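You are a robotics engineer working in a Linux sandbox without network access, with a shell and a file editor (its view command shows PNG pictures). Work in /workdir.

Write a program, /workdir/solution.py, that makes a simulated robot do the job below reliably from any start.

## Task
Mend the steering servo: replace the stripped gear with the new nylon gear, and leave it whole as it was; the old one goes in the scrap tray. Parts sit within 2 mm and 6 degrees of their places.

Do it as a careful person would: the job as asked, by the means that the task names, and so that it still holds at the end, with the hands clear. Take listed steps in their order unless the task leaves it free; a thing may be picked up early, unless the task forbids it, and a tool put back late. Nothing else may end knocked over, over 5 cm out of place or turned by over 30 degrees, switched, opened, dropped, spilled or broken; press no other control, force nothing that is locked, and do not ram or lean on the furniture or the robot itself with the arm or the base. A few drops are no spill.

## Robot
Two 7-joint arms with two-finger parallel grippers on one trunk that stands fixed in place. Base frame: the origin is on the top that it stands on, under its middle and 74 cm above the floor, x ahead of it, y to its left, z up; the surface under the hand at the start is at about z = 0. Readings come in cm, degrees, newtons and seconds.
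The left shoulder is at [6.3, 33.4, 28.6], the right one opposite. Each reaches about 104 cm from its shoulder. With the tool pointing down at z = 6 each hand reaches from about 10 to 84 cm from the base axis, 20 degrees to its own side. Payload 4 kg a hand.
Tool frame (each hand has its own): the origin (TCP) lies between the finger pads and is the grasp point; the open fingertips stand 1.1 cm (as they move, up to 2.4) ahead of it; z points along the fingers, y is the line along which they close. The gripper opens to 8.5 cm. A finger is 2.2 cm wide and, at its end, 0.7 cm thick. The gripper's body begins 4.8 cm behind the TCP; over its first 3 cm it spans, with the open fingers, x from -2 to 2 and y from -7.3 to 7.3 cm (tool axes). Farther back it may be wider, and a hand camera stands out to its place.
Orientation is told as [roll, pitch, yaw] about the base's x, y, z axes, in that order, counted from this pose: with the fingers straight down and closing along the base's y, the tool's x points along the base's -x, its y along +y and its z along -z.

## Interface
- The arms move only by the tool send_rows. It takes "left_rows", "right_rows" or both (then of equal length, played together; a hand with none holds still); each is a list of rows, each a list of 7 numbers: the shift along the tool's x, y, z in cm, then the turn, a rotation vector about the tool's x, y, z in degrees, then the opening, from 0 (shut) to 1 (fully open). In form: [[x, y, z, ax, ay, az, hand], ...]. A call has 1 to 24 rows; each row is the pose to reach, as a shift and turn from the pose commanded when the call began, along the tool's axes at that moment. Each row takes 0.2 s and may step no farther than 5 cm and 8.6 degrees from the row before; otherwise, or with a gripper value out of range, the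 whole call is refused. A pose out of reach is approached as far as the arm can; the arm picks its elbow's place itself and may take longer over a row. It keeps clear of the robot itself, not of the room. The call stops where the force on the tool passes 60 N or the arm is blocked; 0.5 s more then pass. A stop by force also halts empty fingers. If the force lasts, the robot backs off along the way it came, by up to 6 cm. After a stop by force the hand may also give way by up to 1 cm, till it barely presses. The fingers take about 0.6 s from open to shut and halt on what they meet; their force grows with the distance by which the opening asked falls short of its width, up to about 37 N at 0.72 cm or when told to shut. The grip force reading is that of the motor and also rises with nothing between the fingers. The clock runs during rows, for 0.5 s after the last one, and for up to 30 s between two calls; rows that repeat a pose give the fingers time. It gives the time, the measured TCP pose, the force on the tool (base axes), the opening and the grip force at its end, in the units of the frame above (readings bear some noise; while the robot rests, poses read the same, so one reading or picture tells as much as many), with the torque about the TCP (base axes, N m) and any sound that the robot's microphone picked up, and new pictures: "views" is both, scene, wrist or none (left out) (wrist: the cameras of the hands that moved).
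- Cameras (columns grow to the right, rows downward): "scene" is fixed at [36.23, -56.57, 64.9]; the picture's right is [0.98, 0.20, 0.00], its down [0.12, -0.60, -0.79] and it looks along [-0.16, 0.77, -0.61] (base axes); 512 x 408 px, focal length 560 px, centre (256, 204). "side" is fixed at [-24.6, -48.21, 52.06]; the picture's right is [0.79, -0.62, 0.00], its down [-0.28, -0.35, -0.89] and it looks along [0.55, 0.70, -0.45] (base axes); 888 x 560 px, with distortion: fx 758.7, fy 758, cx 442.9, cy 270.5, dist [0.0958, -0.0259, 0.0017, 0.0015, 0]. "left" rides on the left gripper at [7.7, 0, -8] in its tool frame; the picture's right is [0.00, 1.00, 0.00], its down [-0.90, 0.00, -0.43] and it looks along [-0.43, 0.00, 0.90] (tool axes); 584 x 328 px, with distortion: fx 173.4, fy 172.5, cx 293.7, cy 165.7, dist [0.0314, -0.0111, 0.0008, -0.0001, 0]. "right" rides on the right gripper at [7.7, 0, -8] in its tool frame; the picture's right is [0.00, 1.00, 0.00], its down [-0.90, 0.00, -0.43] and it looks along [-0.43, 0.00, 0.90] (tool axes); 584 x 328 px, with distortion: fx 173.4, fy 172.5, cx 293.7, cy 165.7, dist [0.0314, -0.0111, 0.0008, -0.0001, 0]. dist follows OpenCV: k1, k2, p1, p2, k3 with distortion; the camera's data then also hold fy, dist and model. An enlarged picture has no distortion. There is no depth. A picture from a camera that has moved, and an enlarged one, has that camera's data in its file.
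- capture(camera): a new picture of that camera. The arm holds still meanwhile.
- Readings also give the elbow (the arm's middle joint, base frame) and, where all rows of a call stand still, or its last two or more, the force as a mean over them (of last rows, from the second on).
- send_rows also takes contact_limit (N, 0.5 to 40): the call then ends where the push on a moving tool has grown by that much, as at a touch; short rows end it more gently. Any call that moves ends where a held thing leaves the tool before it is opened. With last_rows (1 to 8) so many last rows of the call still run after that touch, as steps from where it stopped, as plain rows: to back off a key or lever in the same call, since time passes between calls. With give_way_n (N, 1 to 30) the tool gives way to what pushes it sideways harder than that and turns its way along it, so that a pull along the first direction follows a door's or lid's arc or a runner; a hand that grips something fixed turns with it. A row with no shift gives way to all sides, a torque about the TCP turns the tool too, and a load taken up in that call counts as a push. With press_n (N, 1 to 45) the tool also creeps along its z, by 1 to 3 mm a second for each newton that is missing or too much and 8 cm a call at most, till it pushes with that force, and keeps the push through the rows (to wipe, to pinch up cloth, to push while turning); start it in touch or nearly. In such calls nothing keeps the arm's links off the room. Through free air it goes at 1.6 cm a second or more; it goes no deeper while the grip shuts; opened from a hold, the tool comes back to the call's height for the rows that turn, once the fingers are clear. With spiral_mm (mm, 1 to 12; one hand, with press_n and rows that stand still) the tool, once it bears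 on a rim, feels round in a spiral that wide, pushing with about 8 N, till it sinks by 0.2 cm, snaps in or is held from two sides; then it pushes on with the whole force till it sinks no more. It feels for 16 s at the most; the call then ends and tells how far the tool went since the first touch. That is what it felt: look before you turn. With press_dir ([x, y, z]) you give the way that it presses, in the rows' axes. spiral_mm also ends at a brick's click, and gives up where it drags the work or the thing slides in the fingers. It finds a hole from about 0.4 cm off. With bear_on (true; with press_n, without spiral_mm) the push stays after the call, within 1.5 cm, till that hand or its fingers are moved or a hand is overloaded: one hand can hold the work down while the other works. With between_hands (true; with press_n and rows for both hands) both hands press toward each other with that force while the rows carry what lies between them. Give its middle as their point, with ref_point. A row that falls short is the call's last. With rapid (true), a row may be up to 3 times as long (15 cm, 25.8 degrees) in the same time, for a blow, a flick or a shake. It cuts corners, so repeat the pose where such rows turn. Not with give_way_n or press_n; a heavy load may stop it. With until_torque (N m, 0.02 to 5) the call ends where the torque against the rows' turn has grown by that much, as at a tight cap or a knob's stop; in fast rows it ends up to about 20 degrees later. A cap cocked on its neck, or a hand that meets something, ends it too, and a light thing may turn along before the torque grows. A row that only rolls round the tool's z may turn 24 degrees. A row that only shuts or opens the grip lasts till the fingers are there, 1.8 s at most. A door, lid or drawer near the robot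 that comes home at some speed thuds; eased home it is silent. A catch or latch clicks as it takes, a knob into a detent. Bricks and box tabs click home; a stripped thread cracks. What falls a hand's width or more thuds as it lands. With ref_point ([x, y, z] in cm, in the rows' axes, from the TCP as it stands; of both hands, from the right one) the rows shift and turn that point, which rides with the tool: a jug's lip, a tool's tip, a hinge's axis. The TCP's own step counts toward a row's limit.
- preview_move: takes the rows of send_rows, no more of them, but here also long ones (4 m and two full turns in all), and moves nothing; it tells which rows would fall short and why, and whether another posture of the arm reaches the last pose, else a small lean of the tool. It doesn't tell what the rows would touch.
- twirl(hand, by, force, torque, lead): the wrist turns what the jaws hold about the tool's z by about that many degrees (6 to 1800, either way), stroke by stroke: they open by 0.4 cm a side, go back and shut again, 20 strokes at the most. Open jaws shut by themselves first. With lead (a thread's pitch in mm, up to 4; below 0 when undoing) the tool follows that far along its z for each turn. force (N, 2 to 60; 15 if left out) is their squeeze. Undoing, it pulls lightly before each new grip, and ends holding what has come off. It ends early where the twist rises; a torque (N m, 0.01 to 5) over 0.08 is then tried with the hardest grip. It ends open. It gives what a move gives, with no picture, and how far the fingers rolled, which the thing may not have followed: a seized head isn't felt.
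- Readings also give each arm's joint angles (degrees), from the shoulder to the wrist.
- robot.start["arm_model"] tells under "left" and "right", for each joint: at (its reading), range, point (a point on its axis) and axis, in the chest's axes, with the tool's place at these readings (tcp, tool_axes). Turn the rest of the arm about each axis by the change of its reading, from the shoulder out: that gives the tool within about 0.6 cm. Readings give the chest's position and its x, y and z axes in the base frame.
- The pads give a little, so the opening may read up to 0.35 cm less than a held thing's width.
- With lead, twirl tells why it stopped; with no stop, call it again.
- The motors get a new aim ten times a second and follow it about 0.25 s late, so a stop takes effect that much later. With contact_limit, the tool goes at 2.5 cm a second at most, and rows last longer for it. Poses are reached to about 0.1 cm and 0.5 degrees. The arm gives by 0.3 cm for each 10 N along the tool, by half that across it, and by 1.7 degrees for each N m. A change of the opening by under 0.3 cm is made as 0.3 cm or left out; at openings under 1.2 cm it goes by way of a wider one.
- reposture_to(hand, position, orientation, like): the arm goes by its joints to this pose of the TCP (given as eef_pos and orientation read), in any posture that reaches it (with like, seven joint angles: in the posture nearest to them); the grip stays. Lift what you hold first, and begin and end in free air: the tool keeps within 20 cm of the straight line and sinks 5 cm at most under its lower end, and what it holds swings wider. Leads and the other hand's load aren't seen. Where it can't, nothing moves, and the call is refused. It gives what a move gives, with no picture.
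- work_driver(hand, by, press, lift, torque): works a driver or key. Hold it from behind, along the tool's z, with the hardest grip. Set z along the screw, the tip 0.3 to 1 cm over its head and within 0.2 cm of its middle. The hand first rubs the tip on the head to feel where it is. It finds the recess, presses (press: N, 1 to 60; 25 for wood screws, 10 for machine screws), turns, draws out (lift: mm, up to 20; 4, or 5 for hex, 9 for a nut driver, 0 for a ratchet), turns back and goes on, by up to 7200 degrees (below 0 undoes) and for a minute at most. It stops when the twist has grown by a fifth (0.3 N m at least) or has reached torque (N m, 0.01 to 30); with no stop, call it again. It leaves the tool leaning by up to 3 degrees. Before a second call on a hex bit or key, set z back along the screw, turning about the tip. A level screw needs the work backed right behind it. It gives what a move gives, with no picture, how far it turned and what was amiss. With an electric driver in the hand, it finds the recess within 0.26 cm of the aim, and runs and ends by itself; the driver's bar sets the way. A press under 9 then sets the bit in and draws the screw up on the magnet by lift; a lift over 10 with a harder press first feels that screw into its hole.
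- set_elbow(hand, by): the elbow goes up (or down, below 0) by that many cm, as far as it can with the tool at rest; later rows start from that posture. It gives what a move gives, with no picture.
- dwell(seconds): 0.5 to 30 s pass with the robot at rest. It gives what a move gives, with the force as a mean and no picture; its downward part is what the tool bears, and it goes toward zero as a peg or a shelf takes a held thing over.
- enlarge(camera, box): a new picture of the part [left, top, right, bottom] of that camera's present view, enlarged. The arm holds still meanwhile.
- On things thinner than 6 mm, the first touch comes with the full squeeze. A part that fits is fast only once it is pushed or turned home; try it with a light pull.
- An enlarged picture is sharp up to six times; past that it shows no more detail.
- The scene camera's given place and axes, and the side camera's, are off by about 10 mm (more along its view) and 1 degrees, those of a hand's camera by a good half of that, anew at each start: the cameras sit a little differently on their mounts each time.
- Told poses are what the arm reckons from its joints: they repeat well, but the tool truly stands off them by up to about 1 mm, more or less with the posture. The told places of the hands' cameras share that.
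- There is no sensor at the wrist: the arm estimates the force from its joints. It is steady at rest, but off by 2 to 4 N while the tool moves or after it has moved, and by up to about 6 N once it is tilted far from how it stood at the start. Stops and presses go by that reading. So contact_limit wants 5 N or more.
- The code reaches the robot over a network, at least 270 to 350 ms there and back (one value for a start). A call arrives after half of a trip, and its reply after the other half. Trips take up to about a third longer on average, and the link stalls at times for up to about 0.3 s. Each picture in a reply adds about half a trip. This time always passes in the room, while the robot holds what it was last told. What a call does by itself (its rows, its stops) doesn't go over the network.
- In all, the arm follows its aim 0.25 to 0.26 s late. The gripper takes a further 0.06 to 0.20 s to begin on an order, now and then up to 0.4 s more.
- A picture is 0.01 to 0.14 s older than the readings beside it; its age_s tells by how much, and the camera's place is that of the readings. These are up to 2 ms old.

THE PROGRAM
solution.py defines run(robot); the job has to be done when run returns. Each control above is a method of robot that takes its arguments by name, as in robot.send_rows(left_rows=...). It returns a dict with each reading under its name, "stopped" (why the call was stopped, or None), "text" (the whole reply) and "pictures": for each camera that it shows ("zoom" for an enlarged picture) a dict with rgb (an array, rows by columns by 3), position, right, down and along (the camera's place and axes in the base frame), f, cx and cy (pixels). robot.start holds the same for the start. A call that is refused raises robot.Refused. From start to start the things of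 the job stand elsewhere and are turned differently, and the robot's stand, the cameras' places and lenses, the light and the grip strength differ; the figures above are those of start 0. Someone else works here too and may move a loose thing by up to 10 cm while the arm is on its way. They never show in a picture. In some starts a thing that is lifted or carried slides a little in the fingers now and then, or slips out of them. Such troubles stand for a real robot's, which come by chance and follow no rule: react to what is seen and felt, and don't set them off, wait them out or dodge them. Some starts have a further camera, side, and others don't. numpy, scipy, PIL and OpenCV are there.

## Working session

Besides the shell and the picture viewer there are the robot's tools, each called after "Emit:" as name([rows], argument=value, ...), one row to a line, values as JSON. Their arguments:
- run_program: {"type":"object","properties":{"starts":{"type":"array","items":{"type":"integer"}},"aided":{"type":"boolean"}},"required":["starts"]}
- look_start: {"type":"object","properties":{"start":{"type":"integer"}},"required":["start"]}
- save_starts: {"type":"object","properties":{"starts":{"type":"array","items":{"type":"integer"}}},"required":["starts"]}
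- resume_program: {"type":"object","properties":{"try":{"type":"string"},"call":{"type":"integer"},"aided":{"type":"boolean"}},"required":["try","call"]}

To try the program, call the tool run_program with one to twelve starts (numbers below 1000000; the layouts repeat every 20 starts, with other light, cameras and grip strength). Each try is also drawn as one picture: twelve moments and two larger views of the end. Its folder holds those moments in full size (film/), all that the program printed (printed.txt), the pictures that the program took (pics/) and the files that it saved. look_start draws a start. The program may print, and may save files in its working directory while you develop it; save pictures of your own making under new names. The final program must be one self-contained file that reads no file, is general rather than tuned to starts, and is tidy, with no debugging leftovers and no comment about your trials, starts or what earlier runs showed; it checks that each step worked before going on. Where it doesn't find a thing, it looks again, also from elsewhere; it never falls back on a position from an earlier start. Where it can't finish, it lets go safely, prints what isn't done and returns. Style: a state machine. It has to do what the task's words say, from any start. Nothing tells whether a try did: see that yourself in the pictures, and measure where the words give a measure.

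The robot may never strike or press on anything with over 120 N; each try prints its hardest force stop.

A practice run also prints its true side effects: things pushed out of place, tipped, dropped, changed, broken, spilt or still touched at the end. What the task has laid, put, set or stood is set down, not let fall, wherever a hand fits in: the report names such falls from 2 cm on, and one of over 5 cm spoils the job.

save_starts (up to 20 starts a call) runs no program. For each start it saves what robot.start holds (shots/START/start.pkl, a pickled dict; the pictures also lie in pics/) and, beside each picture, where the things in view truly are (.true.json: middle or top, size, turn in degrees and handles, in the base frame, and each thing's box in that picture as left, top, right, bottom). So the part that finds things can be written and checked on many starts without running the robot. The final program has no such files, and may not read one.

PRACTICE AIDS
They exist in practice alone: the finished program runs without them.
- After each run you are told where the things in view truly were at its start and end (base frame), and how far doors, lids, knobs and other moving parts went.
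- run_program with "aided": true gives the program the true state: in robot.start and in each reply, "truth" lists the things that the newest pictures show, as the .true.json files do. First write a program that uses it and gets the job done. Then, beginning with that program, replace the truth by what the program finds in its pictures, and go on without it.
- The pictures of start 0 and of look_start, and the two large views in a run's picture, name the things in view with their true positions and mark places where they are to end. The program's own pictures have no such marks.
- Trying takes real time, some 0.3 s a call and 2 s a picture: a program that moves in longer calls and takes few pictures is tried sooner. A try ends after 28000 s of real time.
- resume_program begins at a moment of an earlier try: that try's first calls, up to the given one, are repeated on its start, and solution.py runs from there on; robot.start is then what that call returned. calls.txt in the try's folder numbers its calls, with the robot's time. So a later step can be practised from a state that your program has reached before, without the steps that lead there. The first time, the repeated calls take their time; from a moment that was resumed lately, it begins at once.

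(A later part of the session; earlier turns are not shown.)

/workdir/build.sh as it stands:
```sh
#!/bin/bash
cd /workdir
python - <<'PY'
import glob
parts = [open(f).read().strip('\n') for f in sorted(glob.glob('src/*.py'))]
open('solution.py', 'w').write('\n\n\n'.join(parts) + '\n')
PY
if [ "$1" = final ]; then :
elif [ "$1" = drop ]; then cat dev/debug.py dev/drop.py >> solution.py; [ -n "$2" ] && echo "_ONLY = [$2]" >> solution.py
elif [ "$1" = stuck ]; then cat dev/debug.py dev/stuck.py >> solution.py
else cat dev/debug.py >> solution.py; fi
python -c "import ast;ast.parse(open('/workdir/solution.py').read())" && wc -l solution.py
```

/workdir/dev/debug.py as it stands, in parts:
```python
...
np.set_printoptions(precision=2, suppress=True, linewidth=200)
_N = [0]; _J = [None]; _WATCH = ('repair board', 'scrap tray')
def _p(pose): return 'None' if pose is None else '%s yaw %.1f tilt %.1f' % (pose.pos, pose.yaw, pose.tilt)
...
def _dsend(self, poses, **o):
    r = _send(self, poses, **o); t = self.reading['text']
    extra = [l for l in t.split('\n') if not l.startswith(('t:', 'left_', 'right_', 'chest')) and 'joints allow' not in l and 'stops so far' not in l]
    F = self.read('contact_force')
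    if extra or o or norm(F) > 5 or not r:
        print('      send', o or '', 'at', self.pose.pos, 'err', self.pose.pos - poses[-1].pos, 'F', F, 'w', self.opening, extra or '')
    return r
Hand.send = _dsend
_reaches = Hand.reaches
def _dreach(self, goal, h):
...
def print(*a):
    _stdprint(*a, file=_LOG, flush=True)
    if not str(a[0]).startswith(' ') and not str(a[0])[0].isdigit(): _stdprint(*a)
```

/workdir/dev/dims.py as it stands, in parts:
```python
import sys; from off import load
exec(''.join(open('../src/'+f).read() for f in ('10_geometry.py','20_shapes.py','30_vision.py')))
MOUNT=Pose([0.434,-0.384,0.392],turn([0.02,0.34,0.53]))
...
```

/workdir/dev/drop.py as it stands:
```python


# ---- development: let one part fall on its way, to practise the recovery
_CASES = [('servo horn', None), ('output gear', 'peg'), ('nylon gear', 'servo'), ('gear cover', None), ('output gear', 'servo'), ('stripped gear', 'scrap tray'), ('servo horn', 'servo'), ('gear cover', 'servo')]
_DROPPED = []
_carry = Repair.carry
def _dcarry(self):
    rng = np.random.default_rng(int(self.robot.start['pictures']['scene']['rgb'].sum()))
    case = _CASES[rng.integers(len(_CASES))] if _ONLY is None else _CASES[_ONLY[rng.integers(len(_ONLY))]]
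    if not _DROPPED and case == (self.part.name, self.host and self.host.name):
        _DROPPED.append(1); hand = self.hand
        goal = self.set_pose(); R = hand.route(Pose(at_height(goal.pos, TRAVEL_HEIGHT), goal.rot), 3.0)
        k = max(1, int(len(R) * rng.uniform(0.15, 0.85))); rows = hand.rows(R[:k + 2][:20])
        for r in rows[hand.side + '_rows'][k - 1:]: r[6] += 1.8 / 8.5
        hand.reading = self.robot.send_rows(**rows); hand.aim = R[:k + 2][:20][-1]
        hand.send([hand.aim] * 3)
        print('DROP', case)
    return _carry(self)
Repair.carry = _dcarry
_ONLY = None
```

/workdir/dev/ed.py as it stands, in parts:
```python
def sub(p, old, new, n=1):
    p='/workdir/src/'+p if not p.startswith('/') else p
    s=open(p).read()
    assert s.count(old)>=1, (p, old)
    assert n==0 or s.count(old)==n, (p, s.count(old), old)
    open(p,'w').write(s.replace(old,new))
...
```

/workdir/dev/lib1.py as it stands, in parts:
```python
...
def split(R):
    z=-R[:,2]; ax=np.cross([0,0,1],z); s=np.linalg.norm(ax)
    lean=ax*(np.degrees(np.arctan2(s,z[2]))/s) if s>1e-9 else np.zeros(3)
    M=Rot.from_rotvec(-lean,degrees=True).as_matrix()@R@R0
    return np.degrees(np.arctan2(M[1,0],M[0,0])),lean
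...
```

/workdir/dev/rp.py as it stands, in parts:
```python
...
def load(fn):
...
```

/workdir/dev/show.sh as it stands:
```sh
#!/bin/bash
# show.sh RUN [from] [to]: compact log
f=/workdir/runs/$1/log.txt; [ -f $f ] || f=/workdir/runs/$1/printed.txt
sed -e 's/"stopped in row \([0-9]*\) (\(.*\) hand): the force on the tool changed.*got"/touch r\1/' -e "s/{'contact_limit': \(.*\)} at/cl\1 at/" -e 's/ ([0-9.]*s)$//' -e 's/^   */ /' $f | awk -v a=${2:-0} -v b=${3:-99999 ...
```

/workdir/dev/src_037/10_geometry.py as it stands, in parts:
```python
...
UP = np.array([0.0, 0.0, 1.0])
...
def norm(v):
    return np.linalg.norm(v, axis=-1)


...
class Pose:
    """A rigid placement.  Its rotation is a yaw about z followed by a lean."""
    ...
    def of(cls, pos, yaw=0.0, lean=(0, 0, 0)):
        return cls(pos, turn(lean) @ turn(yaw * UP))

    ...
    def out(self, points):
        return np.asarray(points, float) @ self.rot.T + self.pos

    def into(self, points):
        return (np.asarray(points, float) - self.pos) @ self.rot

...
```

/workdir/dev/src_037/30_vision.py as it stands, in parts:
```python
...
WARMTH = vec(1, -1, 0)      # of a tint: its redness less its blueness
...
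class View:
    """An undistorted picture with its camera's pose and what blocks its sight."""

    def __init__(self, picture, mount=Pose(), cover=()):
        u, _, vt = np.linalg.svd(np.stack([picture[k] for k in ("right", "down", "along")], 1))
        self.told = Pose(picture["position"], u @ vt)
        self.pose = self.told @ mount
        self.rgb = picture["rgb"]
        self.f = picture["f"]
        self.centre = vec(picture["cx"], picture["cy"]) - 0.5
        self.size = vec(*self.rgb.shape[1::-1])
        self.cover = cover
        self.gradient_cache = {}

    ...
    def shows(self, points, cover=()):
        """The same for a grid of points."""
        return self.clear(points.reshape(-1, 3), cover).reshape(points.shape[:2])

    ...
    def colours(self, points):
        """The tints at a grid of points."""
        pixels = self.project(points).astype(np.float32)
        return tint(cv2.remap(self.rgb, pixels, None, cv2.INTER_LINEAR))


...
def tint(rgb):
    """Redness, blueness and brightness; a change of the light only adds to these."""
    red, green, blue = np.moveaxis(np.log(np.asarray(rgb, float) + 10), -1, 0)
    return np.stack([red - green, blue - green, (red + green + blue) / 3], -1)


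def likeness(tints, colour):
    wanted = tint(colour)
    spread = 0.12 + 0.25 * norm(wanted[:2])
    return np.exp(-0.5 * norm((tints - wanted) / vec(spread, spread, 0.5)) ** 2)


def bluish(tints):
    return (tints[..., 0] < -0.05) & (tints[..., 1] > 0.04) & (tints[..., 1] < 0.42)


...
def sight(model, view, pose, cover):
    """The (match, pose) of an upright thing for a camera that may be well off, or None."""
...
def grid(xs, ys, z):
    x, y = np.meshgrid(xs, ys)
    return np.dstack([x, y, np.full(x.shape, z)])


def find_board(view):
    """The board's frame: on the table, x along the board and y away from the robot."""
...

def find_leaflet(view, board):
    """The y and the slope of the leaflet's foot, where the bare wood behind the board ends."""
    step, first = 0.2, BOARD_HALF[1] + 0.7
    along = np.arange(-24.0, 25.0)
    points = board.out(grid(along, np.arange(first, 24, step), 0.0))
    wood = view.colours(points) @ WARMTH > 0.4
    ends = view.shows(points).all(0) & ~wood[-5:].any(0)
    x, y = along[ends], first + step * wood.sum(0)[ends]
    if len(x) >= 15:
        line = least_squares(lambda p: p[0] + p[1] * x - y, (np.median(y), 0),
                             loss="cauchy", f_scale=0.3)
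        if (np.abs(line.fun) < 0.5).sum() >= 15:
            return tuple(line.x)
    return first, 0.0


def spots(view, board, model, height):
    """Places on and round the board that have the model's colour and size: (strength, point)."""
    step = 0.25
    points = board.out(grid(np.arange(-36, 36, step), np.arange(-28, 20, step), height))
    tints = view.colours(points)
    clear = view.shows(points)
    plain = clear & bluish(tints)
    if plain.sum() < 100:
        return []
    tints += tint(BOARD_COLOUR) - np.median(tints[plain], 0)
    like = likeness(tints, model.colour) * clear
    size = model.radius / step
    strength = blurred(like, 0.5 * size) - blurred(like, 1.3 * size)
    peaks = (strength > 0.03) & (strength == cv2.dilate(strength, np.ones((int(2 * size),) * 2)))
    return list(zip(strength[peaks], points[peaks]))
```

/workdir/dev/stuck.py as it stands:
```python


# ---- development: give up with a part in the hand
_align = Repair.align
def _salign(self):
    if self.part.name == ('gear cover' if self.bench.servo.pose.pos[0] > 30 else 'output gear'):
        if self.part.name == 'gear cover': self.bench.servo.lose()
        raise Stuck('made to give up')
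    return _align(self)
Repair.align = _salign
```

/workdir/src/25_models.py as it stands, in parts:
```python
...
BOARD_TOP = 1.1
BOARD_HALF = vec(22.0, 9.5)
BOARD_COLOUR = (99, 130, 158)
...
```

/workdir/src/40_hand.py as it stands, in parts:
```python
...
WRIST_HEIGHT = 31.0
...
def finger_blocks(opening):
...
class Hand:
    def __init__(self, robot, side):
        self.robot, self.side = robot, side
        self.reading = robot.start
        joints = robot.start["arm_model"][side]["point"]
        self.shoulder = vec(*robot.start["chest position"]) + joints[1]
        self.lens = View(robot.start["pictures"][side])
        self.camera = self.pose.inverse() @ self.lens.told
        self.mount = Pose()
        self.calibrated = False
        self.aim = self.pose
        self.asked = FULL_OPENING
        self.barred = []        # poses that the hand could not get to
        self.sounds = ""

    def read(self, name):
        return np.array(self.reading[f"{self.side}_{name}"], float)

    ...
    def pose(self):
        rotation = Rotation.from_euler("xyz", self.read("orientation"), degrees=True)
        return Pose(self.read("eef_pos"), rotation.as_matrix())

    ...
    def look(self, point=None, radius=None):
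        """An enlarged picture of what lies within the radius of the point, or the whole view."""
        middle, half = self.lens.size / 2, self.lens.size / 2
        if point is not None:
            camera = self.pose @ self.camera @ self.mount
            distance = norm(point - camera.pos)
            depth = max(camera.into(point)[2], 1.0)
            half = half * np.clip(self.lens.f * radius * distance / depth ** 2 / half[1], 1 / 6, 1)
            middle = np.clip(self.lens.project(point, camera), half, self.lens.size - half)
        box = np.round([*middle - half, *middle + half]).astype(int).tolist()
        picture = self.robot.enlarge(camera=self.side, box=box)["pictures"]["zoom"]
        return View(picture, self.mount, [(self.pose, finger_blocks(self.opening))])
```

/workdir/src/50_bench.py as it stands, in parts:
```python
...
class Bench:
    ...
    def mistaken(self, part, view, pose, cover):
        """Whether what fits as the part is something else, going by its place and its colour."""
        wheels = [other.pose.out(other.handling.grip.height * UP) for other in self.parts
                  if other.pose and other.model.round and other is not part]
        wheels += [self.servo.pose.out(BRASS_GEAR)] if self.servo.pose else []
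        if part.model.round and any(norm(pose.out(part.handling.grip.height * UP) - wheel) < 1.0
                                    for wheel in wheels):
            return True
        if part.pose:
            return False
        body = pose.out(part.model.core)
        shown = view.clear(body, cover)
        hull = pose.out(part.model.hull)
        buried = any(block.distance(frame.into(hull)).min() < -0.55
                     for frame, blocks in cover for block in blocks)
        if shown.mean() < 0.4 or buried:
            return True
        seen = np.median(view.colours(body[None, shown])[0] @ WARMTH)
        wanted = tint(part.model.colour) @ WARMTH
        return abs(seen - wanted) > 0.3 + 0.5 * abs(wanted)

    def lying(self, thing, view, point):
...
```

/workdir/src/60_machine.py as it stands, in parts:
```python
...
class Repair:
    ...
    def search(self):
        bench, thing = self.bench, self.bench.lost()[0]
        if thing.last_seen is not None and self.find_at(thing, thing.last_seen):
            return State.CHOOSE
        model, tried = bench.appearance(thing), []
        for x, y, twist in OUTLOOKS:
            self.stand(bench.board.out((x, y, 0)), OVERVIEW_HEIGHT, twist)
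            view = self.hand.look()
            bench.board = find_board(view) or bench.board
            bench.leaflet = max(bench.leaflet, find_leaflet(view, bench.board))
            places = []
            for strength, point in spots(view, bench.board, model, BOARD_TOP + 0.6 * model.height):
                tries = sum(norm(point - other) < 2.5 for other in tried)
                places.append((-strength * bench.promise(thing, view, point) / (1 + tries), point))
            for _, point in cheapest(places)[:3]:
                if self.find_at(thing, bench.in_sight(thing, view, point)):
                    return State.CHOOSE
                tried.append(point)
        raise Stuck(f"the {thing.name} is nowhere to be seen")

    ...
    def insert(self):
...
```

```bash
cd /workdir && cat > dev/casts.py <<'E'
exec(open('/workdir/dev/rp.py').read().split("if __name__")[0])
import os
rows=[]
for s in sorted(os.listdir('/workdir/shots'),key=int):
    st=pickle.load(open('/workdir/shots/%s/start.pkl'%s,'rb'))
    tr=[t for f in glob.glob('/workdir/shots/%s/pics/*.true.json'%s) for t in json.load(open(f))['things']]
    b=next(t for t in tr if t['name']=='repair board'); B0=Pose.of((*b['centre'][:2],0),b['yaw'])
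    pts=B0.out(grid(np.arange(-20,20,.5),np.arange(-8,8,.5),1.1)); line=s.rjust(5)
    for c in ('right','left','scene'):
        v=View(st['pictures'][c]); ok=v.shows(pts); t=v.colours(pts)
        fb=find_board(v)
        if ok.sum()<200: line+=' | %s none'%c[0]; continue
        m=np.median(t[ok],0); share=bluish(t[ok]).mean(); rows.append((c,*m,share))
        line+=' | %s %5.2f %5.2f %4.2f blue %.2f %s'%(c[0],*m,share,'ok' if fb else '--')
    print(line)
for c in ('right','left','scene'):
    a=np.array([r[1:] for r in rows if r[0]==c]); print(c,len(a),'mean',a.mean(0),'sd',a.std(0),'min',a.min(0),'max',a.max(0))
print(tint(BOARD_COLOUR))
E
python dev/casts.py
```

```text
    0 | r -0.26  0.21 4.75 blue 0.80 -- | l none | s -0.25  0.20 4.76 blue 0.80 ok
    1 | r -0.26  0.21 4.39 blue 0.75 ok | l -0.25  0.18 4.47 blue 0.71 -- | s -0.26  0.20 4.67 blue 0.77 --
    2 | r -0.19  0.16 5.01 blue 0.75 ok | l -0.23  0.18 4.87 blue 0.69 -- | s -0.18  0.17 4.95 blue 0.64 ok
    3 | r -0.26  0.25 4.77 blue 0.61 -- | l -0.33  0.26 4.88 blue 0.64 -- | s -0.25  0.25 4.74 blue 0.73 ok
    4 | r none | l -0.33  0.29 4.88 blue 0.76 -- | s -0.28  0.29 4.76 blue 0.65 --
    5 | r -0.37  0.25 4.85 blue 0.74 -- | l -0.31  0.23 4.89 blue 0.80 -- | s -0.27  0.19 4.74 blue 0.65 --
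    6 | r -0.28  0.20 4.73 blue 0.82 ok | l -0.26  0.18 4.57 blue 0.76 ok | s -0.29  0.20 4.68 blue 0.78 ok
    7 | r -0.29  0.19 4.72 blue 0.77 ok | l -0.29  0.19 4.66 blue 0.76 ok | s -0.26  0.18 4.71 blue 0.76 ok
    8 | r -0.24  0.20 4.80 blue 0.72 ok | l -0.25  0.23 4.64 blue 0.62 -- | s -0.23  0.20 4.79 blue 0.72 ok
    9 | r -0.31  0.23 4.81 blue 0.87 ok | l -0.27  0.20 4.67 blue 0.83 -- | s -0.24  0.17 4.90 blue 0.77 ok
   10 | r -0.25  0.16 4.65 blue 0.75 ok | l -0.28  0.19 4.68 blue 0.68 -- | s -0.23  0.16 4.53 blue 0.75 --
   11 | r -0.24  0.19 4.85 blue 0.72 ok | l -0.23  0.17 4.87 blue 0.72 ok | s -0.10  0.14 4.74 blue 0.58 --
   12 | r -0.24  0.21 4.77 blue 0.71 ok | l -0.19  0.19 4.59 blue 0.67 -- | s -0.24  0.20 4.62 blue 0.69 ok
   13 | r -0.27  0.21 4.86 blue 0.80 -- | l -0.27  0.17 4.68 blue 0.82 -- | s -0.23  0.16 4.73 blue 0.57 --
   14 | r -0.27  0.21 4.54 blue 0.73 -- | l -0.25  0.19 4.61 blue 0.93 -- | s -0.21  0.17 4.63 blue 0.68 ok
   15 | r -0.31  0.25 4.65 blue 0.76 ok | l -0.32  0.23 4.71 blue 0.72 -- | s -0.31  0.25 4.79 blue 0.81 ok
   16 | r -0.23  0.22 4.74 blue 0.72 ok | l -0.29  0.24 4.74 blue 0.78 ok | s -0.26  0.24 4.53 blue 0.69 ok
   17 | r -0.26  0.20 4.70 blue 0.69 -- | l -0.23  0.16 4.65 blue 0.84 ok | s -0.24  0.16 4.61 blue 0.63 --
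   18 | r -0.26  0.21 4.79 blue 0.88 -- | l -0.26  0.25 4.76 blue 0.84 -- | s -0.26  0.21 4.70 blue 0.65 ok
   19 | r -0.27  0.24 4.66 blue 0.75 ok | l -0.24  0.23 4.64 blue 0.65 -- | s -0.20  0.20 4.52 blue 0.60 --
 1000 | r -0.33  0.24 4.73 blue 0.93 -- | l -0.25  0.20 4.94 blue 0.77 -- | s -0.32  0.22 4.70 blue 0.85 ok
 1001 | r -0.34  0.31 4.79 blue 0.84 ok | l -0.35  0.29 4.86 blue 0.83 -- | s -0.31  0.27 4.74 blue 0.85 ok
 1002 | r -0.27  0.21 4.81 blue 0.75 ok | l -0.28  0.24 4.65 blue 0.79 -- | s -0.26  0.21 4.67 blue 0.71 ok
 1003 | r -0.24  0.15 4.78 blue 0.60 -- | l -0.24  0.14 4.68 blue 0.61 -- | s -0.23  0.14 4.74 blue 0.67 ok
 1004 | r none | l -0.28  0.23 4.76 blue 0.76 -- | s -0.26  0.22 4.66 blue 0.67 ok
 1005 | r -0.25  0.18 4.77 blue 0.71 -- | l -0.23  0.19 4.82 blue 0.72 -- | s -0.09  0.14 4.92 blue 0.51 --
 1006 | r -0.25  0.23 4.80 blue 0.82 ok | l -0.21  0.19 4.85 blue 0.81 ok | s -0.22  0.20 4.71 blue 0.75 ok
 1007 | r -0.28  0.22 4.74 blue 0.79 ok | l -0.28  0.21 4.77 blue 0.74 -- | s -0.25  0.19 4.63 blue 0.68 ok
 1008 | r -0.29  0.23 4.69 blue 0.74 ok | l -0.27  0.22 4.62 blue 0.65 -- | s -0.28  0.24 4.65 blue 0.75 ok
 1009 | r -0.29  0.20 4.89 blue 0.84 ok | l -0.28  0.20 4.97 blue 0.70 -- | s -0.33  0.22 4.82 blue 0.85 ok
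 1010 | r -0.27  0.17 4.91 blue 0.75 ok | l -0.26  0.18 4.77 blue 0.65 -- | s -0.27  0.17 4.87 blue 0.73 ok
 1011 | r -0.29  0.25 4.87 blue 0.71 -- | l -0.32  0.26 4.76 blue 0.77 -- | s -0.30  0.23 4.91 blue 0.72 ok
 1012 | r -0.25  0.22 4.84 blue 0.73 ok | l -0.37  0.28 4.78 blue 0.75 -- | s -0.28  0.23 4.90 blue 0.68 ok
 1013 | r -0.32  0.23 4.76 blue 0.90 -- | l -0.31  0.25 4.74 blue 0.91 -- | s -0.30  0.24 4.80 blue 0.79 ok
 1014 | r -0.31  0.29 4.67 blue 0.76 -- | l -0.29  0.27 4.70 blue 0.76 -- | s -0.26  0.24 4.66 blue 0.67 --
 1015 | r -0.28  0.21 4.87 blue 0.69 -- | l -0.27  0.22 4.74 blue 0.71 -- | s -0.28  0.22 4.75 blue 0.72 ok
 1016 | r -0.24  0.20 4.93 blue 0.72 ok | l -0.23  0.17 4.73 blue 0.59 -- | s -0.40  0.27 4.76 blue 0.80 ok
 1017 | r -0.32  0.26 4.66 blue 0.86 ok | l -0.30  0.25 4.63 blue 0.86 ok | s -0.24  0.20 4.53 blue 0.79 ok
 1018 | r -0.25  0.20 4.81 blue 0.83 -- | l -0.22  0.17 4.72 blue 1.00 -- | s -0.30  0.20 4.58 blue 0.80 ok
 1019 | r -0.23  0.19 4.68 blue 0.74 -- | l -0.19  0.17 4.59 blue 0.68 -- | s -0.16  0.16 4.58 blue 0.65 ok
 1020 | r -0.19  0.15 4.83 blue 0.76 -- | l -0.23  0.18 4.88 blue 0.84 ok | s -0.24  0.18 4.77 blue 0.82 ok
 1021 | r -0.30  0.24 4.80 blue 0.82 ok | l -0.27  0.23 4.56 blue 0.67 -- | s -0.36  0.28 4.30 blue 0.87 ok
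 1022 | r -0.22  0.20 4.73 blue 0.77 ok | l -0.17  0.17 4.67 blue 0.72 -- | s -0.25  0.24 4.68 blue 0.71 ok
 1023 | r -0.23  0.18 4.75 blue 0.69 ok | l -0.25  0.18 4.65 blue 0.70 ok | s -0.24  0.17 4.67 blue 0.59 --Traceback (most recent call last):
  File "/workdir/dev/casts.py", line 7, in <module>
    b=next(t for t in tr if t['name']=='repair board'); B0=Pose.of((*b['centre'][:2],0),b['yaw'])
StopIteration
```

```bash
cd /workdir && python - <<'E'
import sys
sys.path.insert(0,'/workdir/dev')
from ed import *
sub('30_vision.py','''    """An undistorted picture with its camera's pose and what blocks its sight."""

    def __init__(self, picture, mount=Pose(), cover=()):
''','''    """An undistorted picture with its camera's pose, what blocks its sight and its colour cast."""

    def __init__(self, picture, mount=Pose(), cover=(), cast=0.0):
''')
sub('30_vision.py','''        self.cover = cover
''','''        self.cover, self.cast = cover, cast
''')
sub('30_vision.py','''        return tint(cv2.remap(self.rgb, pixels, None, cv2.INTER_LINEAR))
''','''        return tint(cv2.remap(self.rgb, pixels, None, cv2.INTER_LINEAR)) - self.cast
''')
sub('30_vision.py','''def find_leaflet(view, board):
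''','''def colour_cast(view, board):
    """What the camera and the light add to every tint, going by the board's blue."""
    points = board.out(grid(*(np.arange(-half, half, 0.5) for half in BOARD_HALF), BOARD_TOP))
    tints = view.colours(points)
    plain = tints[view.shows(points) & bluish(tints)]
    return view.cast + (np.median(plain, 0) - tint(BOARD_COLOUR) if len(plain) > 100 else 0.0)


def find_leaflet(view, board):
''')
sub('30_vision.py','''    tints = view.colours(points)
    clear = view.shows(points)
    plain = clear & bluish(tints)
    if plain.sum() < 100:
        return []
    tints += tint(BOARD_COLOUR) - np.median(tints[plain], 0)
    like = likeness(tints, model.colour) * clear
''','''    like = likeness(view.colours(points), model.colour) * view.shows(points)
''')
sub('40_hand.py','''        self.mount = Pose()
''','''        self.mount, self.cast = Pose(), 0.0
''')
sub('40_hand.py','''[(self.pose, finger_blocks(self.opening))])''','''[(self.pose, finger_blocks(self.opening))], self.cast)''')
sub('60_machine.py','''            bench.leaflet = max(''','''            self.hand.cast = view.cast = colour_cast(view, bench.board)
            bench.leaflet = max(''')
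sub('50_bench.py','''        if part.pose:
            return False
        body''','''        if part.pose and (isinstance(part.host, Hand) or norm(pose.pos - part.pose.pos) < 1.0):
            return False
        body''')
sub('50_bench.py','''        seen = np.median(view.colours(body[None, shown])[0] @ WARMTH)
        wanted = tint(part.model.colour) @ WARMTH
        return abs(seen - wanted) > 0.3 + 0.5 * abs(wanted)
''','''        seen, wanted = np.median(view.colours(body[None, shown])[0], 0), tint(part.model.colour)
        return norm((seen - wanted)[:2]) > 0.24 + 0.4 * norm(wanted[:2])
''')
E
awk 'length>100' src/*.py; grep -n WARMTH src/*; python - <<'E'
exec(open('/workdir/dev/rp.py').read().split("if __name__")[0])
print('wood?', tint((202,164,116)))
import os
for s in sorted(os.listdir('/workdir/shots'),key=int)[:44:2]:
    st=pickle.load(open('/workdir/shots/%s/start.pkl'%s,'rb'))
    v=View(st['pictures']['scene']); b=find_board(v)
    if b:
        v.cast=colour_cast(v,b); pts=b.out(grid(np.arange(-15,15.),np.arange(-16,-11,.5),0.)); print(s,v.cast,np.median(v.colours(pts)@WARMTH), np.percentile(v.colours(pts)@WARMTH,10))
E
```

```text
src/30_vision.py:9:WARMTH = vec(1, -1, 0)      # of a tint: its redness less its blueness
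src/30_vision.py:358:    wood = view.colours(points) @ WARMTH > 0.4
wood? [ 0.2  -0.32  5.12]
0 [ 0.    0.02 -0.16] 0.6963830593039839 0.6344887535404662
2 [ 0.06 -0.01  0.03] 0.6790422339192719 0.6302798329154765
6 [-0.05  0.01 -0.23] 0.6605218114184046 0.627466472879691
8 [ 0.01  0.02 -0.09] 0.6738983169545594 0.6250505662721038
12 [ 0.01  0.02 -0.29] 0.7042316133765727 0.6711214125710909
14 [ 0.03 -0.   -0.27] 0.7179521130428528 0.6541006410563196
16 [-0.02  0.06 -0.38] 0.666742010638746 0.6392915437129361
18 [-0.02  0.03 -0.22] 0.6916366660777395 0.4714997597069326
1000 [-0.07  0.04 -0.22] 0.6969266342658695 0.6379676185886509
1002 [-0.02  0.03 -0.25] 0.708020589607365 0.6720329332399284
1004 [-0.01  0.04 -0.25] 0.6157373663214054 -0.08562491994041198
1006 [ 0.02  0.02 -0.2 ] 0.6301486554399132 0.5994042908700301
1008 [-0.04  0.06 -0.25] 0.6992744756066451 0.6686901723339105
1010 [-0.02 -0.01 -0.05] -0.033787115921112054 -0.12286674597479941
1012 [-0.03  0.05 -0.01] 0.6633984018703876 0.6352301191635316
1016 [-0.16  0.09 -0.16] 0.6839412430963452 0.6469536418900204
1018 [-0.05  0.02 -0.33] 0.6965847854099483 0.6566535423922226
1020 [ 0.01  0.   -0.14] 0.6776922312571863 0.6126726806749544
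1022 [-0.01  0.07 -0.22] 0.6875697576423909 0.6507577009502405
```

```bash
cd /workdir && python - <<'E'
s=open('dev/debug.py').read()
s=s.replace("""    F = self.read('contact_force')
""","""    F = self.read('contact_force')
    b = _J[0].bench.board
    if b:
        e = self.read('elbow'); y = b.into(e)[1]; w = self.pose.out(WRIST_HEIGHT * UP)
        if y > _EY[0] + 0.5 or y > 24: _EY[0] = max(y, _EY[0]); print('      elbow', self.side, e, 'y %.1f' % y, 'shoulder y %.1f' % b.into(self.shoulder)[1], 'wrist', w, 'span %.0f' % norm(w - self.shoulder), 'tilt %.0f' % self.pose.tilt)
""").replace("_N = [0];","_N = [0]; _EY = [-99];")
open('dev/debug.py','w').write(s)
E
./build.sh drop
```

```text
2103 solution.py
```

Emit:
run_program(starts=[155,144,143,138,139,140,145,146], aided=true)

```text
start 155: the program ran to its end; ended at 462 s after 293 calls; force stops 0; side effects: none; picture: runs/040_start155/film.png
truly, at the start (base frame, cm): steering servo middle [41.0, 11.2, 4.2], turned -129.0 degrees; nylon gear middle [22.3, 12.2, 0.8], turned -149.0 degrees; gear cover middle [41.1, 11.4, 6.5], turned -129.0 degrees; blue servo horn middle [39.9, 9.9, 8.5], turned -129.0 degrees; scrap tray top [29.8, -5.9, 1.5], turned -153.0 degrees; leaflet middle [51.9, -8.2, 13.3], turned -134.0 degrees; scrap tray middle [29.8, -5.9, 2.4], turned -153.0 degrees; repair board middle [35.4, 7.3, 1.4], turned -132.0 degrees; teal club t-shirt middle [69.5, 43.9, 4.3], its own corners (two of the hem, then the upper outer ends) [[77.9, 53.2, 0.9], [69.2, 41.3, 0.2], [69.0, 58.2, 0.3], [79.7, 45.3, 0.1]], the middle of its top edge [58.3, 36.7, 1.1], 13% lying open
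truly, at the end (base frame, cm): steering servo middle [40.9, 11.1, 4.2], turned -129.0 degrees; brass gear middle [42.0, 12.4, 6.0], turned -129.0 degrees; nylon gear middle [40.9, 11.1, 6.3], turned 111.0 degrees; output gear middle [39.8, 9.8, 7.1], turned -128.0 degrees; gear cover middle [36.5, 2.4, 2.4], turned -17.0 degrees; blue servo horn middle [49.1, 20.2, 1.8], turned -130.0 degrees; stripped gear middle [29.9, -5.8, 2.3], turned -41.0 degrees; scrap tray top [29.8, -5.9, 1.5], turned -153.0 degrees; leaflet middle [51.9, -8.2, 13.3], turned -134.0 degrees; repair board middle [35.4, 7.3, 1.4], turned -132.0 degrees; scrap tray middle [29.8, -5.9, 2.4], turned -153.0 degrees
DROP ('gear cover', None)
CARRY: the gear cover left the fingers
LAY: the gear cover did not come to rest in its place
ALIGN: the gear cover slid in the fingers
CARRY: the spot on the board is not free
CARRY: the spot on the board is not free
PLAN: there is no way to move the gear cover
Not done: the gear cover is not in the servo; the servo horn is not in the servo

start 144: the program ran to its end; ended at 547 s after 332 calls; force stops 0; side effects: none; picture: runs/040_start144/film.png
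truly, at the start (base frame, cm): steering servo middle [21.1, 9.0, 4.2], turned -152.0 degrees; nylon gear middle [11.9, -18.3, 1.9], turned 42.0 degrees; gear cover middle [21.3, 9.1, 6.5], turned -152.0 degrees; blue servo horn middle [19.6, 8.2, 8.5], turned -152.0 degrees; scrap tray top [24.1, -15.0, 1.5], turned -92.0 degrees; leaflet middle [47.7, 6.7, 13.3], turned -87.0 degrees; scrap tray middle [24.1, -15.0, 2.4], turned -92.0 degrees; repair board middle [20.2, 1.2, 1.4], turned -92.0 degrees
truly, at the end (base frame, cm): steering servo middle [21.2, 9.0, 4.2], turned -152.0 degrees; nylon gear middle [21.2, 9.0, 6.3], turned -2.0 degrees; gear cover middle [21.3, 9.1, 6.5], turned -152.0 degrees; blue servo horn middle [19.7, 8.2, 8.5], turned 73.0 degrees; stripped gear middle [24.2, -14.9, 2.3], turned 180.0 degrees; scrap tray top [24.1, -14.9, 1.5], turned -92.0 degrees; repair board middle [20.2, 1.3, 1.4], turned -92.0 degrees; leaflet middle [47.7, 6.7, 13.3], turned -87.0 degrees; scrap tray middle [24.1, -14.9, 2.4], turned -92.0 degrees; teal club t-shirt middle [23.1, 55.2, 4.3], its own corners (two of the hem, then the upper outer ends) [[22.5, 67.7, 0.9], [24.7, 53.2, 0.2], [12.6, 64.9, 0.3], [29.4, 63.4, 0.1]], the middle of its top edge [20.3, 42.2, 1.1], 13% lying open
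VERIFY: the gear cover stopped 0.4 cm short of its seat
DROP ('servo horn', 'servo')
CARRY: the servo horn left the fingers
The servo is mended.

start 143: the program ran to its end; ended at 590 s after 371 calls; force stops 0; side effects: none; picture: runs/040_start143/film.png
truly, at the start (base frame, cm): steering servo middle [27.1, -4.2, 4.2], turned -137.0 degrees; nylon gear middle [20.5, 4.1, 1.9], turned 103.0 degrees; gear cover middle [27.3, -4.1, 6.5], turned -137.0 degrees; blue servo horn middle [25.9, -5.4, 8.5], turned -137.0 degrees; scrap tray top [35.3, 6.8, 1.5], turned -150.0 degrees; leaflet middle [45.3, -14.7, 13.3], turned -139.0 degrees; scrap tray middle [35.3, 6.8, 2.4], turned -150.0 degrees; repair board middle [26.7, 0.1, 1.4], turned -132.0 degrees; teal club t-shirt middle [62.4, 36.8, 4.3], its own corners (two of the hem, then the upper outer ends) [[70.8, 46.1, 0.9], [62.2, 34.3, 0.2], [61.9, 51.2, 0.3], [72.7, 38.2, 0.1]], the middle of its top edge [51.2, 29.7, 1.1], 13% lying open
truly, at the end (base frame, cm): steering servo middle [27.1, -4.3, 4.2], turned -137.0 degrees; nylon gear middle [27.1, -4.3, 6.3], turned 44.0 degrees; gear cover middle [27.2, -4.1, 6.5], turned -136.0 degrees; blue servo horn middle [25.9, -5.4, 8.5], turned -136.0 degrees; stripped gear middle [35.6, 6.5, 2.3], turned -22.0 degrees; scrap tray top [35.3, 6.9, 1.5], turned -150.0 degrees; repair board middle [26.7, 0.2, 1.4], turned -132.0 degrees; leaflet middle [45.3, -14.7, 13.3], turned -139.0 degrees; scrap tray middle [35.3, 6.9, 2.4], turned -150.0 degrees
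DROP ('stripped gear', 'scrap tray')
CARRY: the stripped gear left the fingers
SEARCH: the right hand did not get where it was sent
GRASP: the fingers met something on their way to the stripped gear
GRASP: the fingers met something on their way to the stripped gear
The servo is mended.

start 138: the program ran to its end; ended at 506 s after 324 calls; force stops 0; side effects: none; picture: runs/040_start138/film.png
truly, at the start (base frame, cm): steering servo middle [24.7, 5.5, 4.2], turned -82.0 degrees; nylon gear middle [25.4, -5.6, 1.9], turned 79.0 degrees; gear cover middle [24.7, 5.7, 6.5], turned -82.0 degrees; blue servo horn middle [24.9, 3.8, 8.5], turned -82.0 degrees; scrap tray top [13.1, -12.7, 1.2], turned -160.0 degrees; leaflet middle [54.5, 2.7, 13.3], turned -90.0 degrees; repair board middle [26.6, 0.9, 1.4], turned -97.0 degrees; teal club t-shirt middle [28.1, 50.2, 4.3], its own corners (two of the hem, then the upper outer ends) [[27.4, 62.7, 0.9], [29.7, 48.2, 0.2], [17.6, 59.9, 0.3], [34.4, 58.4, 0.1]], the middle of its top edge [25.3, 37.2, 1.1], 13% lying open; scrap tray middle [12.9, -12.7, 2.0], turned -160.0 degrees
truly, at the end (base frame, cm): steering servo middle [24.7, 5.5, 4.2], turned -81.0 degrees; nylon gear middle [24.7, 5.5, 6.3], turned -172.0 degrees; gear cover middle [24.7, 5.7, 6.5], turned -81.0 degrees; blue servo horn middle [25.0, 3.9, 8.5], turned -81.0 degrees; stripped gear middle [10.6, -10.5, 1.7], turned -109.0 degrees; scrap tray top [11.5, -11.1, 1.0], turned 176.0 degrees; repair board middle [26.6, 0.9, 1.4], turned -97.0 degrees; scrap tray middle [11.4, -11.1, 1.9], turned 176.0 degrees; leaflet middle [54.5, 2.7, 13.3], turned -90.0 degrees; teal club t-shirt middle [28.1, 50.2, 4.3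], its own corners (two of the hem, then the upper outer ends) [[27.4, 62.7, 0.9], [29.7, 48.2, 0.2], [17.6, 59.9, 0.3], [34.4, 58.4, 0.1]], the middle of its top edge [25.3, 37.2, 1.1], 13% lying open
DROP ('nylon gear', 'servo')
CARRY: the nylon gear left the fingers
The servo is mended.

start 139: the program ran to its end; ended at 532 s after 321 calls; force stops 0; side effects: none; picture: runs/040_start139/film.png
truly, at the start (base frame, cm): steering servo middle [31.3, 14.5, 4.2], turned -138.0 degrees; nylon gear middle [19.0, 8.3, 1.9], turned -60.0 degrees; gear cover middle [31.5, 14.6, 6.5], turned -138.0 degrees; blue servo horn middle [30.1, 13.3, 8.5], turned -138.0 degrees; scrap tray top [27.7, -2.6, 1.5], turned -96.0 degrees; leaflet middle [51.6, -8.5, 13.3], turned -139.0 degrees; scrap tray middle [27.7, -2.6, 2.4], turned -96.0 degrees; repair board middle [30.1, 7.4, 1.4], turned -134.0 degrees; teal club t-shirt middle [69.5, 43.9, 4.3], its own corners (two of the hem, then the upper outer ends) [[77.9, 53.2, 0.9], [69.2, 41.3, 0.2], [69.0, 58.2, 0.3], [79.7, 45.3, 0.1]], the middle of its top edge [58.3, 36.7, 1.1], 13% lying open
truly, at the end (base frame, cm): steering servo middle [31.3, 14.5, 4.2], turned -138.0 degrees; nylon gear middle [31.3, 14.5, 6.3], turned -58.0 degrees; gear cover middle [31.5, 14.6, 6.5], turned -138.0 degrees; blue servo horn middle [30.0, 13.3, 8.5], turned -138.0 degrees; stripped gear middle [27.7, -2.6, 2.3], turned -161.0 degrees; scrap tray top [27.7, -2.6, 1.5], turned -96.0 degrees; repair board middle [30.1, 7.4, 1.4], turned -134.0 degrees; scrap tray middle [27.7, -2.6, 2.4], turned -96.0 degrees; leaflet middle [51.6, -8.5, 13.3], turned -139.0 degrees
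ALIGN: the stripped gear slid in the fingers
DROP ('nylon gear', 'servo')
CARRY: the nylon gear left the fingers
GRASP: the fingers met something on their way to the nylon gear
The servo is mended.

start 140: the program ran to its end; ended at 464 s after 301 calls; force stops 0; side effects: none; picture: runs/040_start140/film.png
truly, at the start (base frame, cm): steering servo middle [27.2, 9.8, 4.2], turned -100.0 degrees; nylon gear middle [23.6, -11.6, 1.9], turned -4.0 degrees; gear cover middle [27.3, 10.0, 6.5], turned -100.0 degrees; blue servo horn middle [26.9, 8.1, 8.5], turned -100.0 degrees; scrap tray top [14.4, -2.9, 1.1], turned -15.0 degrees; leaflet middle [50.9, 12.0, 13.3], turned -94.0 degrees; repair board middle [25.9, 6.4, 1.4], turned -86.0 degrees; scrap tray middle [14.3, -2.9, 2.0], turned -15.0 degrees
truly, at the end (base frame, cm): steering servo middle [27.3, 9.7, 4.2], turned -99.0 degrees; nylon gear middle [27.3, 9.7, 6.3], turned 21.0 degrees; gear cover middle [27.4, 9.9, 6.5], turned -99.0 degrees; blue servo horn middle [27.1, 8.0, 8.5], turned -99.0 degrees; stripped gear middle [11.8, -4.3, 1.7], turned -90.0 degrees; scrap tray top [13.1, -4.0, 1.0], turned 1.0 degrees; repair board middle [25.9, 6.4, 1.4], turned -86.0 degrees; leaflet middle [50.9, 12.0, 13.3], turned -94.0 degrees; scrap tray middle [13.0, -4.0, 1.9], turned 1.0 degrees; teal club t-shirt middle [28.2, 60.2, 4.3], its own corners (two of the hem, then the upper outer ends) [[27.5, 72.7, 0.9], [29.8, 58.2, 0.2], [17.6, 69.9, 0.3], [34.4, 68.4, 0.1]], the middle of its top edge [25.3, 47.2, 1.1], 13% lying open
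DROP ('servo horn', None)
CARRY: the servo horn left the fingers
The servo is mended.

start 145: the program ran to its end; ended at 484 s after 333 calls; force stops 0; side effects: none; picture: runs/040_start145/film.png
truly, at the start (base frame, cm): steering servo middle [32.1, 7.8, 4.2], turned -143.0 degrees; nylon gear middle [24.7, 12.2, 1.9], turned -45.0 degrees; gear cover middle [32.3, 8.0, 6.5], turned -143.0 degrees; blue servo horn middle [30.8, 6.8, 8.5], turned -143.0 degrees; scrap tray top [22.9, -4.1, 1.5], turned -66.0 degrees; leaflet middle [45.9, -8.2, 13.3], turned -133.0 degrees; scrap tray middle [22.9, -4.1, 2.4], turned -66.0 degrees; repair board middle [29.4, 9.3, 1.4], turned -137.0 degrees; teal club t-shirt middle [62.4, 43.9, 4.3], its own corners (two of the hem, then the upper outer ends) [[70.8, 53.2, 0.9], [62.2, 41.3, 0.2], [61.9, 58.2, 0.3], [72.7, 45.3, 0.1]], the middle of its top edge [51.2, 36.7, 1.1], 13% lying open
truly, at the end (base frame, cm): steering servo middle [32.2, 7.8, 4.2], turned -142.0 degrees; nylon gear middle [32.2, 7.7, 6.3], turned -75.0 degrees; gear cover middle [32.3, 7.9, 6.5], turned -142.0 degrees; blue servo horn middle [30.8, 6.7, 8.5], turned -142.0 degrees; stripped gear middle [22.8, -4.1, 2.3], turned 147.0 degrees; scrap tray top [22.9, -4.1, 1.5], turned -66.0 degrees; repair board middle [29.4, 9.3, 1.4], turned -137.0 degrees; leaflet middle [45.9, -8.2, 13.3], turned -133.0 degrees; scrap tray middle [22.9, -4.1, 2.4], turned -66.0 degrees
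DROP ('stripped gear', 'scrap tray')
CARRY: the stripped gear left the fingers
ALIGN: the stripped gear slid in the fingers
APPROACH: the gear cover is not where it was
The servo is mended.

start 146: the program ran to its end; ended at 519 s after 343 calls; force stops 0; side effects: none; picture: runs/040_start146/film.png
truly, at the start (base frame, cm): steering servo middle [35.4, 12.7, 4.2], turned 176.0 degrees; nylon gear middle [23.7, 8.1, 1.9], turned -51.0 degrees; gear cover middle [35.6, 12.7, 6.5], turned 176.0 degrees; blue servo horn middle [33.7, 12.8, 8.5], turned 176.0 degrees; scrap tray top [14.4, -2.4, 1.5], turned 70.0 degrees; leaflet middle [50.0, -7.8, 13.3], turned -129.0 degrees; teal club t-shirt middle [69.5, 43.9, 4.3], its own corners (two of the hem, then the upper outer ends) [[77.9, 53.2, 0.9], [69.2, 41.3, 0.2], [69.0, 58.2, 0.3], [79.7, 45.3, 0.1]], the middle of its top edge [58.3, 36.7, 1.1], 13% lying open; repair board middle [31.7, 10.0, 1.4], turned -129.0 degrees; scrap tray middle [14.4, -2.4, 2.4], turned 70.0 degrees
truly, at the end (base frame, cm): steering servo middle [35.4, 12.7, 4.2], turned 175.0 degrees; nylon gear middle [35.4, 12.7, 6.3], turned 81.0 degrees; gear cover middle [35.5, 12.7, 6.5], turned 175.0 degrees; blue servo horn middle [33.6, 12.8, 8.6], turned 176.0 degrees; stripped gear middle [14.4, -2.4, 2.3], turned 160.0 degrees; scrap tray top [14.4, -2.4, 1.5], turned 70.0 degrees; repair board middle [31.7, 10.1, 1.4], turned -129.0 degrees; leaflet middle [50.0, -7.8, 13.3], turned -129.0 degrees; scrap tray middle [14.4, -2.4, 2.4], turned 70.0 degrees
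DROP ('output gear', 'peg')
CARRY: the output gear left the fingers
APPROACH: the nylon gear is not where it was
ALIGN: the nylon gear slid in the fingers
The servo is mended.
```

```bash
cd /workdir && for d in runs/040_*; do echo $d $(grep -c leant $d/log.txt) $(grep elbow $d/log.txt | sort -t y -k2 -n | awk '{for(i=1;i<=NF;i++) if($i=="y"){print $(i+1), $0; break}}' | sort -n | tail -1); done; dev/show.sh 040_start155 125 190 | grep -v elbow | cut -c1-200 | head -20; dev/show.sh 040_start155 370 470 | grep -v elbow | cut -c1-200
```

```text
runs/040_start138 0 21.9 elbow right [ 43.81 -38.11 46.31] y 21.9 shoulder y -16.3 wrist [ 48.76 -12.76 28.37] span 48 tilt 39
runs/040_start139 0 8.3 elbow right [ 13.19 -21.6 68.4 ] y 8.3 shoulder y 11.7 wrist [25.02 6.78 61.87] span 55 tilt 0
runs/040_start140 0 0.4 elbow right [ 27.69 -14.52 59.51] y 0.4 shoulder y -22.4 wrist [37.67 9.27 41.58] span 55 tilt 19
runs/040_start143 4 28.9 elbow right [ 32.31 -37.1 61.19] y 28.9 shoulder y 6.6 wrist [32.31 -7.31 51.28] span 44 tilt 1
runs/040_start144 0 4.3 elbow right [ 23. -18.89 64.42] y 4.3 shoulder y -12.2 wrist [21.26 9.48 51.01] span 51 tilt 0
runs/040_start145 0 14.1 elbow right [ 19.68 -19.3 65.91] y 14.1 shoulder y 15.2 wrist [32.68 8.42 58.97] span 58 tilt 0
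runs/040_start146 0 25.9 elbow right [ 38.81 -22.19 52.61] y 25.9 shoulder y 8.0 wrist [45.77 -2.5 29.07] span 50 tilt 36
runs/040_start155 0 24.7 elbow right [ 43.41 -20.51 43.37] y 24.7 shoulder y 6.1 wrist [53.02 4.69 27.34] span 60 tilt 43
 134.5 CARRY right gear cover -> None
CARRY: the gear cover left the fingers
 134.5 RECOVER right gear cover -> None
 TRUE steering servo [40.9, 11.1, 4.2] -129.0 0; nylon gear [22.3, 12.2, 0.8] -149.0 0; output gear [39.8, 9.7, 7.1] -128.0 0; gear cover [29.0, 12.4, 2.4] -107.0 180; blue servo horn [49.1, 20.2, 1.8
 134.5 SEARCH right gear cover -> None
 L028 n=360 share 0.19 [24.78  0.66  1.07] yaw 62.9 tilt 1.1
 L029 n=720 share 0.89 [29.08 12.5   3.56] yaw -122.0 tilt 179.5
 leaflet [13.22 -0.03]
 146.9 PLAN right output gear -> peg
 grasp [39.68  9.69  8.57] yaw -129.1 tilt 0.0 berth [25.49  1.59  1.6 ] yaw -120.0 tilt 0.0 goal [25.29  1.25  4.67] yaw -120.0 tilt 0.0 lift 0.0
 146.9 APPROACH right output gear -> peg
 L030 n=1 share 0.63 [41.   11.14  1.1 ] yaw -129.2 tilt 0.0
 L031 n=1 share 0.82 [39.92  9.84  5.58] yaw -124.6 tilt 0.1
 output gear in servo: [ 1.72 -0.02  4.4 ] yaw 4.5 tilt 0.0 
 154.9 PLAN right output gear -> peg
 grasp [39.64  9.5   8.57] yaw -129.1 tilt 0.0 berth [25.49  1.59  1.6 ] yaw -115.5 tilt 0.0 goal [25.29  1.25  4.67] yaw -120.0 tilt 0.0 lift 0.0
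 154.9 APPROACH right output gear -> peg
 L032 n=1 share 0.60 [40.99 11.12  1.1 ] yaw -129.2 tilt 0.0
 L033 n=1 share 0.83 [39.91  9.83  5.59] yaw -124.7 tilt 0.0
 output gear in servo: [ 1.73 -0.02  4.4 ] yaw 4.5 tilt 0.0 
 373.3 ALIGN right gear cover -> None
 L076 n=1 share 0.66 [31.32  4.55  4.1 ] yaw 179.6 tilt 0.2
 gear cover in hand: [ 3.42  0.11 -4.45] yaw 179.5 tilt 42.8 [  0.06 -42.79   0.  ]
 378.1 LAY right gear cover -> None
 send cl6.0 at [31.8   4.52  7.04] err [-0.07  0.   -0.03] F [ 1.3 -0.5  1.8] w 3.48 
 send cl6.0 at [31.88  4.56  4.67] err [ 0.01  0.04 -0.  ] F [0.8 1.3 2.3] w 3.48 
LAY: the gear cover did not come to rest in its place
 387.5 RECOVER right gear cover -> None
 TRUE steering servo [40.9, 11.1, 4.2] -129.0 0; brass gear [42.0, 12.4, 6.0] -129.0 0; nylon gear [40.9, 11.1, 6.3] 111.0 0; output gear [39.8, 9.8, 7.1] -128.0 0; gear cover [31.3, 4.5, 2.9] 0.0 175
 392.8 PLAN right gear cover -> None
 grasp [31.86  4.48 14.01] yaw 0.0 tilt 43.0 berth [31.35  4.63  1.1 ] yaw 179.5 tilt 0.0 goal [31.86  4.52  6.69] yaw 0.0 tilt 42.8 lift 0.0
 392.8 CARRY right gear cover -> None
 L077 n=1 share 0.83 [33.11  4.41 11.36] yaw 26.1 tilt 173.0
 gear cover in hand: [ 1.08 -0.05 -2.55] yaw -4.5 tilt 144.1 [  6.67 143.93  -0.  ]
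 394.5 PLAN right gear cover -> None
 grasp [34.05  4.46 13.97] yaw 0.1 tilt 42.7 berth [30.14  4.63  5.12] yaw -0.5 tilt 90.0 goal [27.44  4.61  5.75] yaw 2.0 tilt 54.1 lift 0.0
 394.5 CARRY right gear cover -> None
 L078 n=1 share 0.60 [31.66  4.68 17.58] yaw -0.3 tilt 88.0
 gear cover in hand: [ 0.88 -0.06 -2.36] yaw -4.5 tilt 142.1 [  7.02 141.88  -0.  ]
 405.5 ALIGN right gear cover -> None
 L079 n=1 share 0.66 [30.27  4.66  8.13] yaw -9.0 tilt 92.0
 gear cover in hand: [ 1.05 -0.02 -2.47] yaw -28.8 tilt 143.2 [ 39.48 137.64  -0.  ]
ALIGN: the gear cover slid in the fingers
 415.0 RECOVER right gear cover -> None
 TRUE steering servo [40.9, 11.1, 4.2] -129.0 0; brass gear [42.0, 12.4, 6.0] -129.0 0; nylon gear [40.9, 11.1, 6.3] 111.0 0; output gear [39.8, 9.8, 7.1] -128.0 0; gear cover [29.9, 4.6, 8.5] 24.0 93
 420.8 PLAN right gear cover -> None
 grasp [27.76  4.64 14.05] yaw 2.3 tilt 52.1 berth [30.14  4.63  5.22] yaw -4.7 tilt 90.0 goal [27.56  4.26  5.84] yaw 12.0 tilt 53.6 lift 0.0
 420.8 CARRY right gear cover -> None
 L080 n=1 share 0.61 [36.89  6.13 17.65] yaw -160.0 tilt 86.5
 gear cover in hand: [ 4.11  0.19 -6.47] yaw -178.1 tilt 34.2 [  7.03 -33.47   0.  ]
 424.1 PLAN right gear cover -> None
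 grasp [29.37  4.76 18.22] yaw 11.7 tilt 53.5 berth [31.35  4.63  1.1 ] yaw -178.1 tilt 0.0 goal [31.48  5.33  8.73] yaw -0.0 tilt 34.2 lift 0.0
 424.1 CARRY right gear cover -> None
 L081 n=1 share 0.68 [34.44  4.62 10.83] yaw -177.8 tilt 2.0
 gear cover in hand: [ 4.48  0.23 -6.03] yaw -177.6 tilt 35.9 [  8.39 -34.87   0.  ]
CARRY: the spot on the board is not free
 433.9 RECOVER right gear cover -> None
 TRUE steering servo [40.9, 11.1, 4.2] -129.0 0; brass gear [42.0, 12.4, 6.0] -129.0 0; nylon gear [40.9, 11.1, 6.3] 111.0 0; output gear [39.8, 9.8, 7.1] -128.0 0; gear cover [33.8, 4.9, 16.1] 2.0 17
 433.9 PLAN right gear cover -> None
 grasp [34.04  5.21 18.3 ] yaw 0.2 tilt 34.3 berth [34.6   2.99  1.1 ] yaw 162.4 tilt 0.0 goal [34.65  3.82  8.56] yaw -20.0 tilt 35.9 lift 0.0
 433.9 CARRY right gear cover -> None
 L082 n=1 share 0.64 [37.11  1.66  6.42] yaw 162.3 tilt 7.8
 gear cover in hand: [ 4.73 -0.01 -6.  ] yaw 179.9 tilt 34.6 [  0.25 -34.56   0.  ]
CARRY: the spot on the board is not free
 439.9 RECOVER right gear cover -> None
 TRUE steering servo [40.9, 11.1, 4.2] -129.0 0; brass gear [42.0, 12.4, 6.0] -129.0 0; nylon gear [40.9, 11.1, 6.3] 111.0 0; output gear [39.8, 9.8, 7.1] -128.0 0; gear cover [36.7, 2.5, 11.9] -17.0 
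 439.9 PLAN right gear cover -> None
PLAN: there is no way to move the gear cover
 439.9 ABANDON right gear cover -> None
 TRUE steering servo [40.9, 11.1, 4.2] -129.0 0; brass gear [42.0, 12.4, 6.0] -129.0 0; nylon gear [40.9, 11.1, 6.3] 111.0 0; output gear [39.8, 9.8, 7.1] -128.0 0; gear cover [36.7, 2.5, 11.9] -17.0 
 439.9 WITHDRAW right gear cover -> None
 send cl6.0 at [36.93  2.86  4.68] err [-0.05  0.04  4.68] F [ 0.8 -0.5  2.7] w 3.48 [touch r10]
 462.0 REPORT right gear cover -> None
Not done: the gear cover is not in the servo; the servo horn is not in the servo
```

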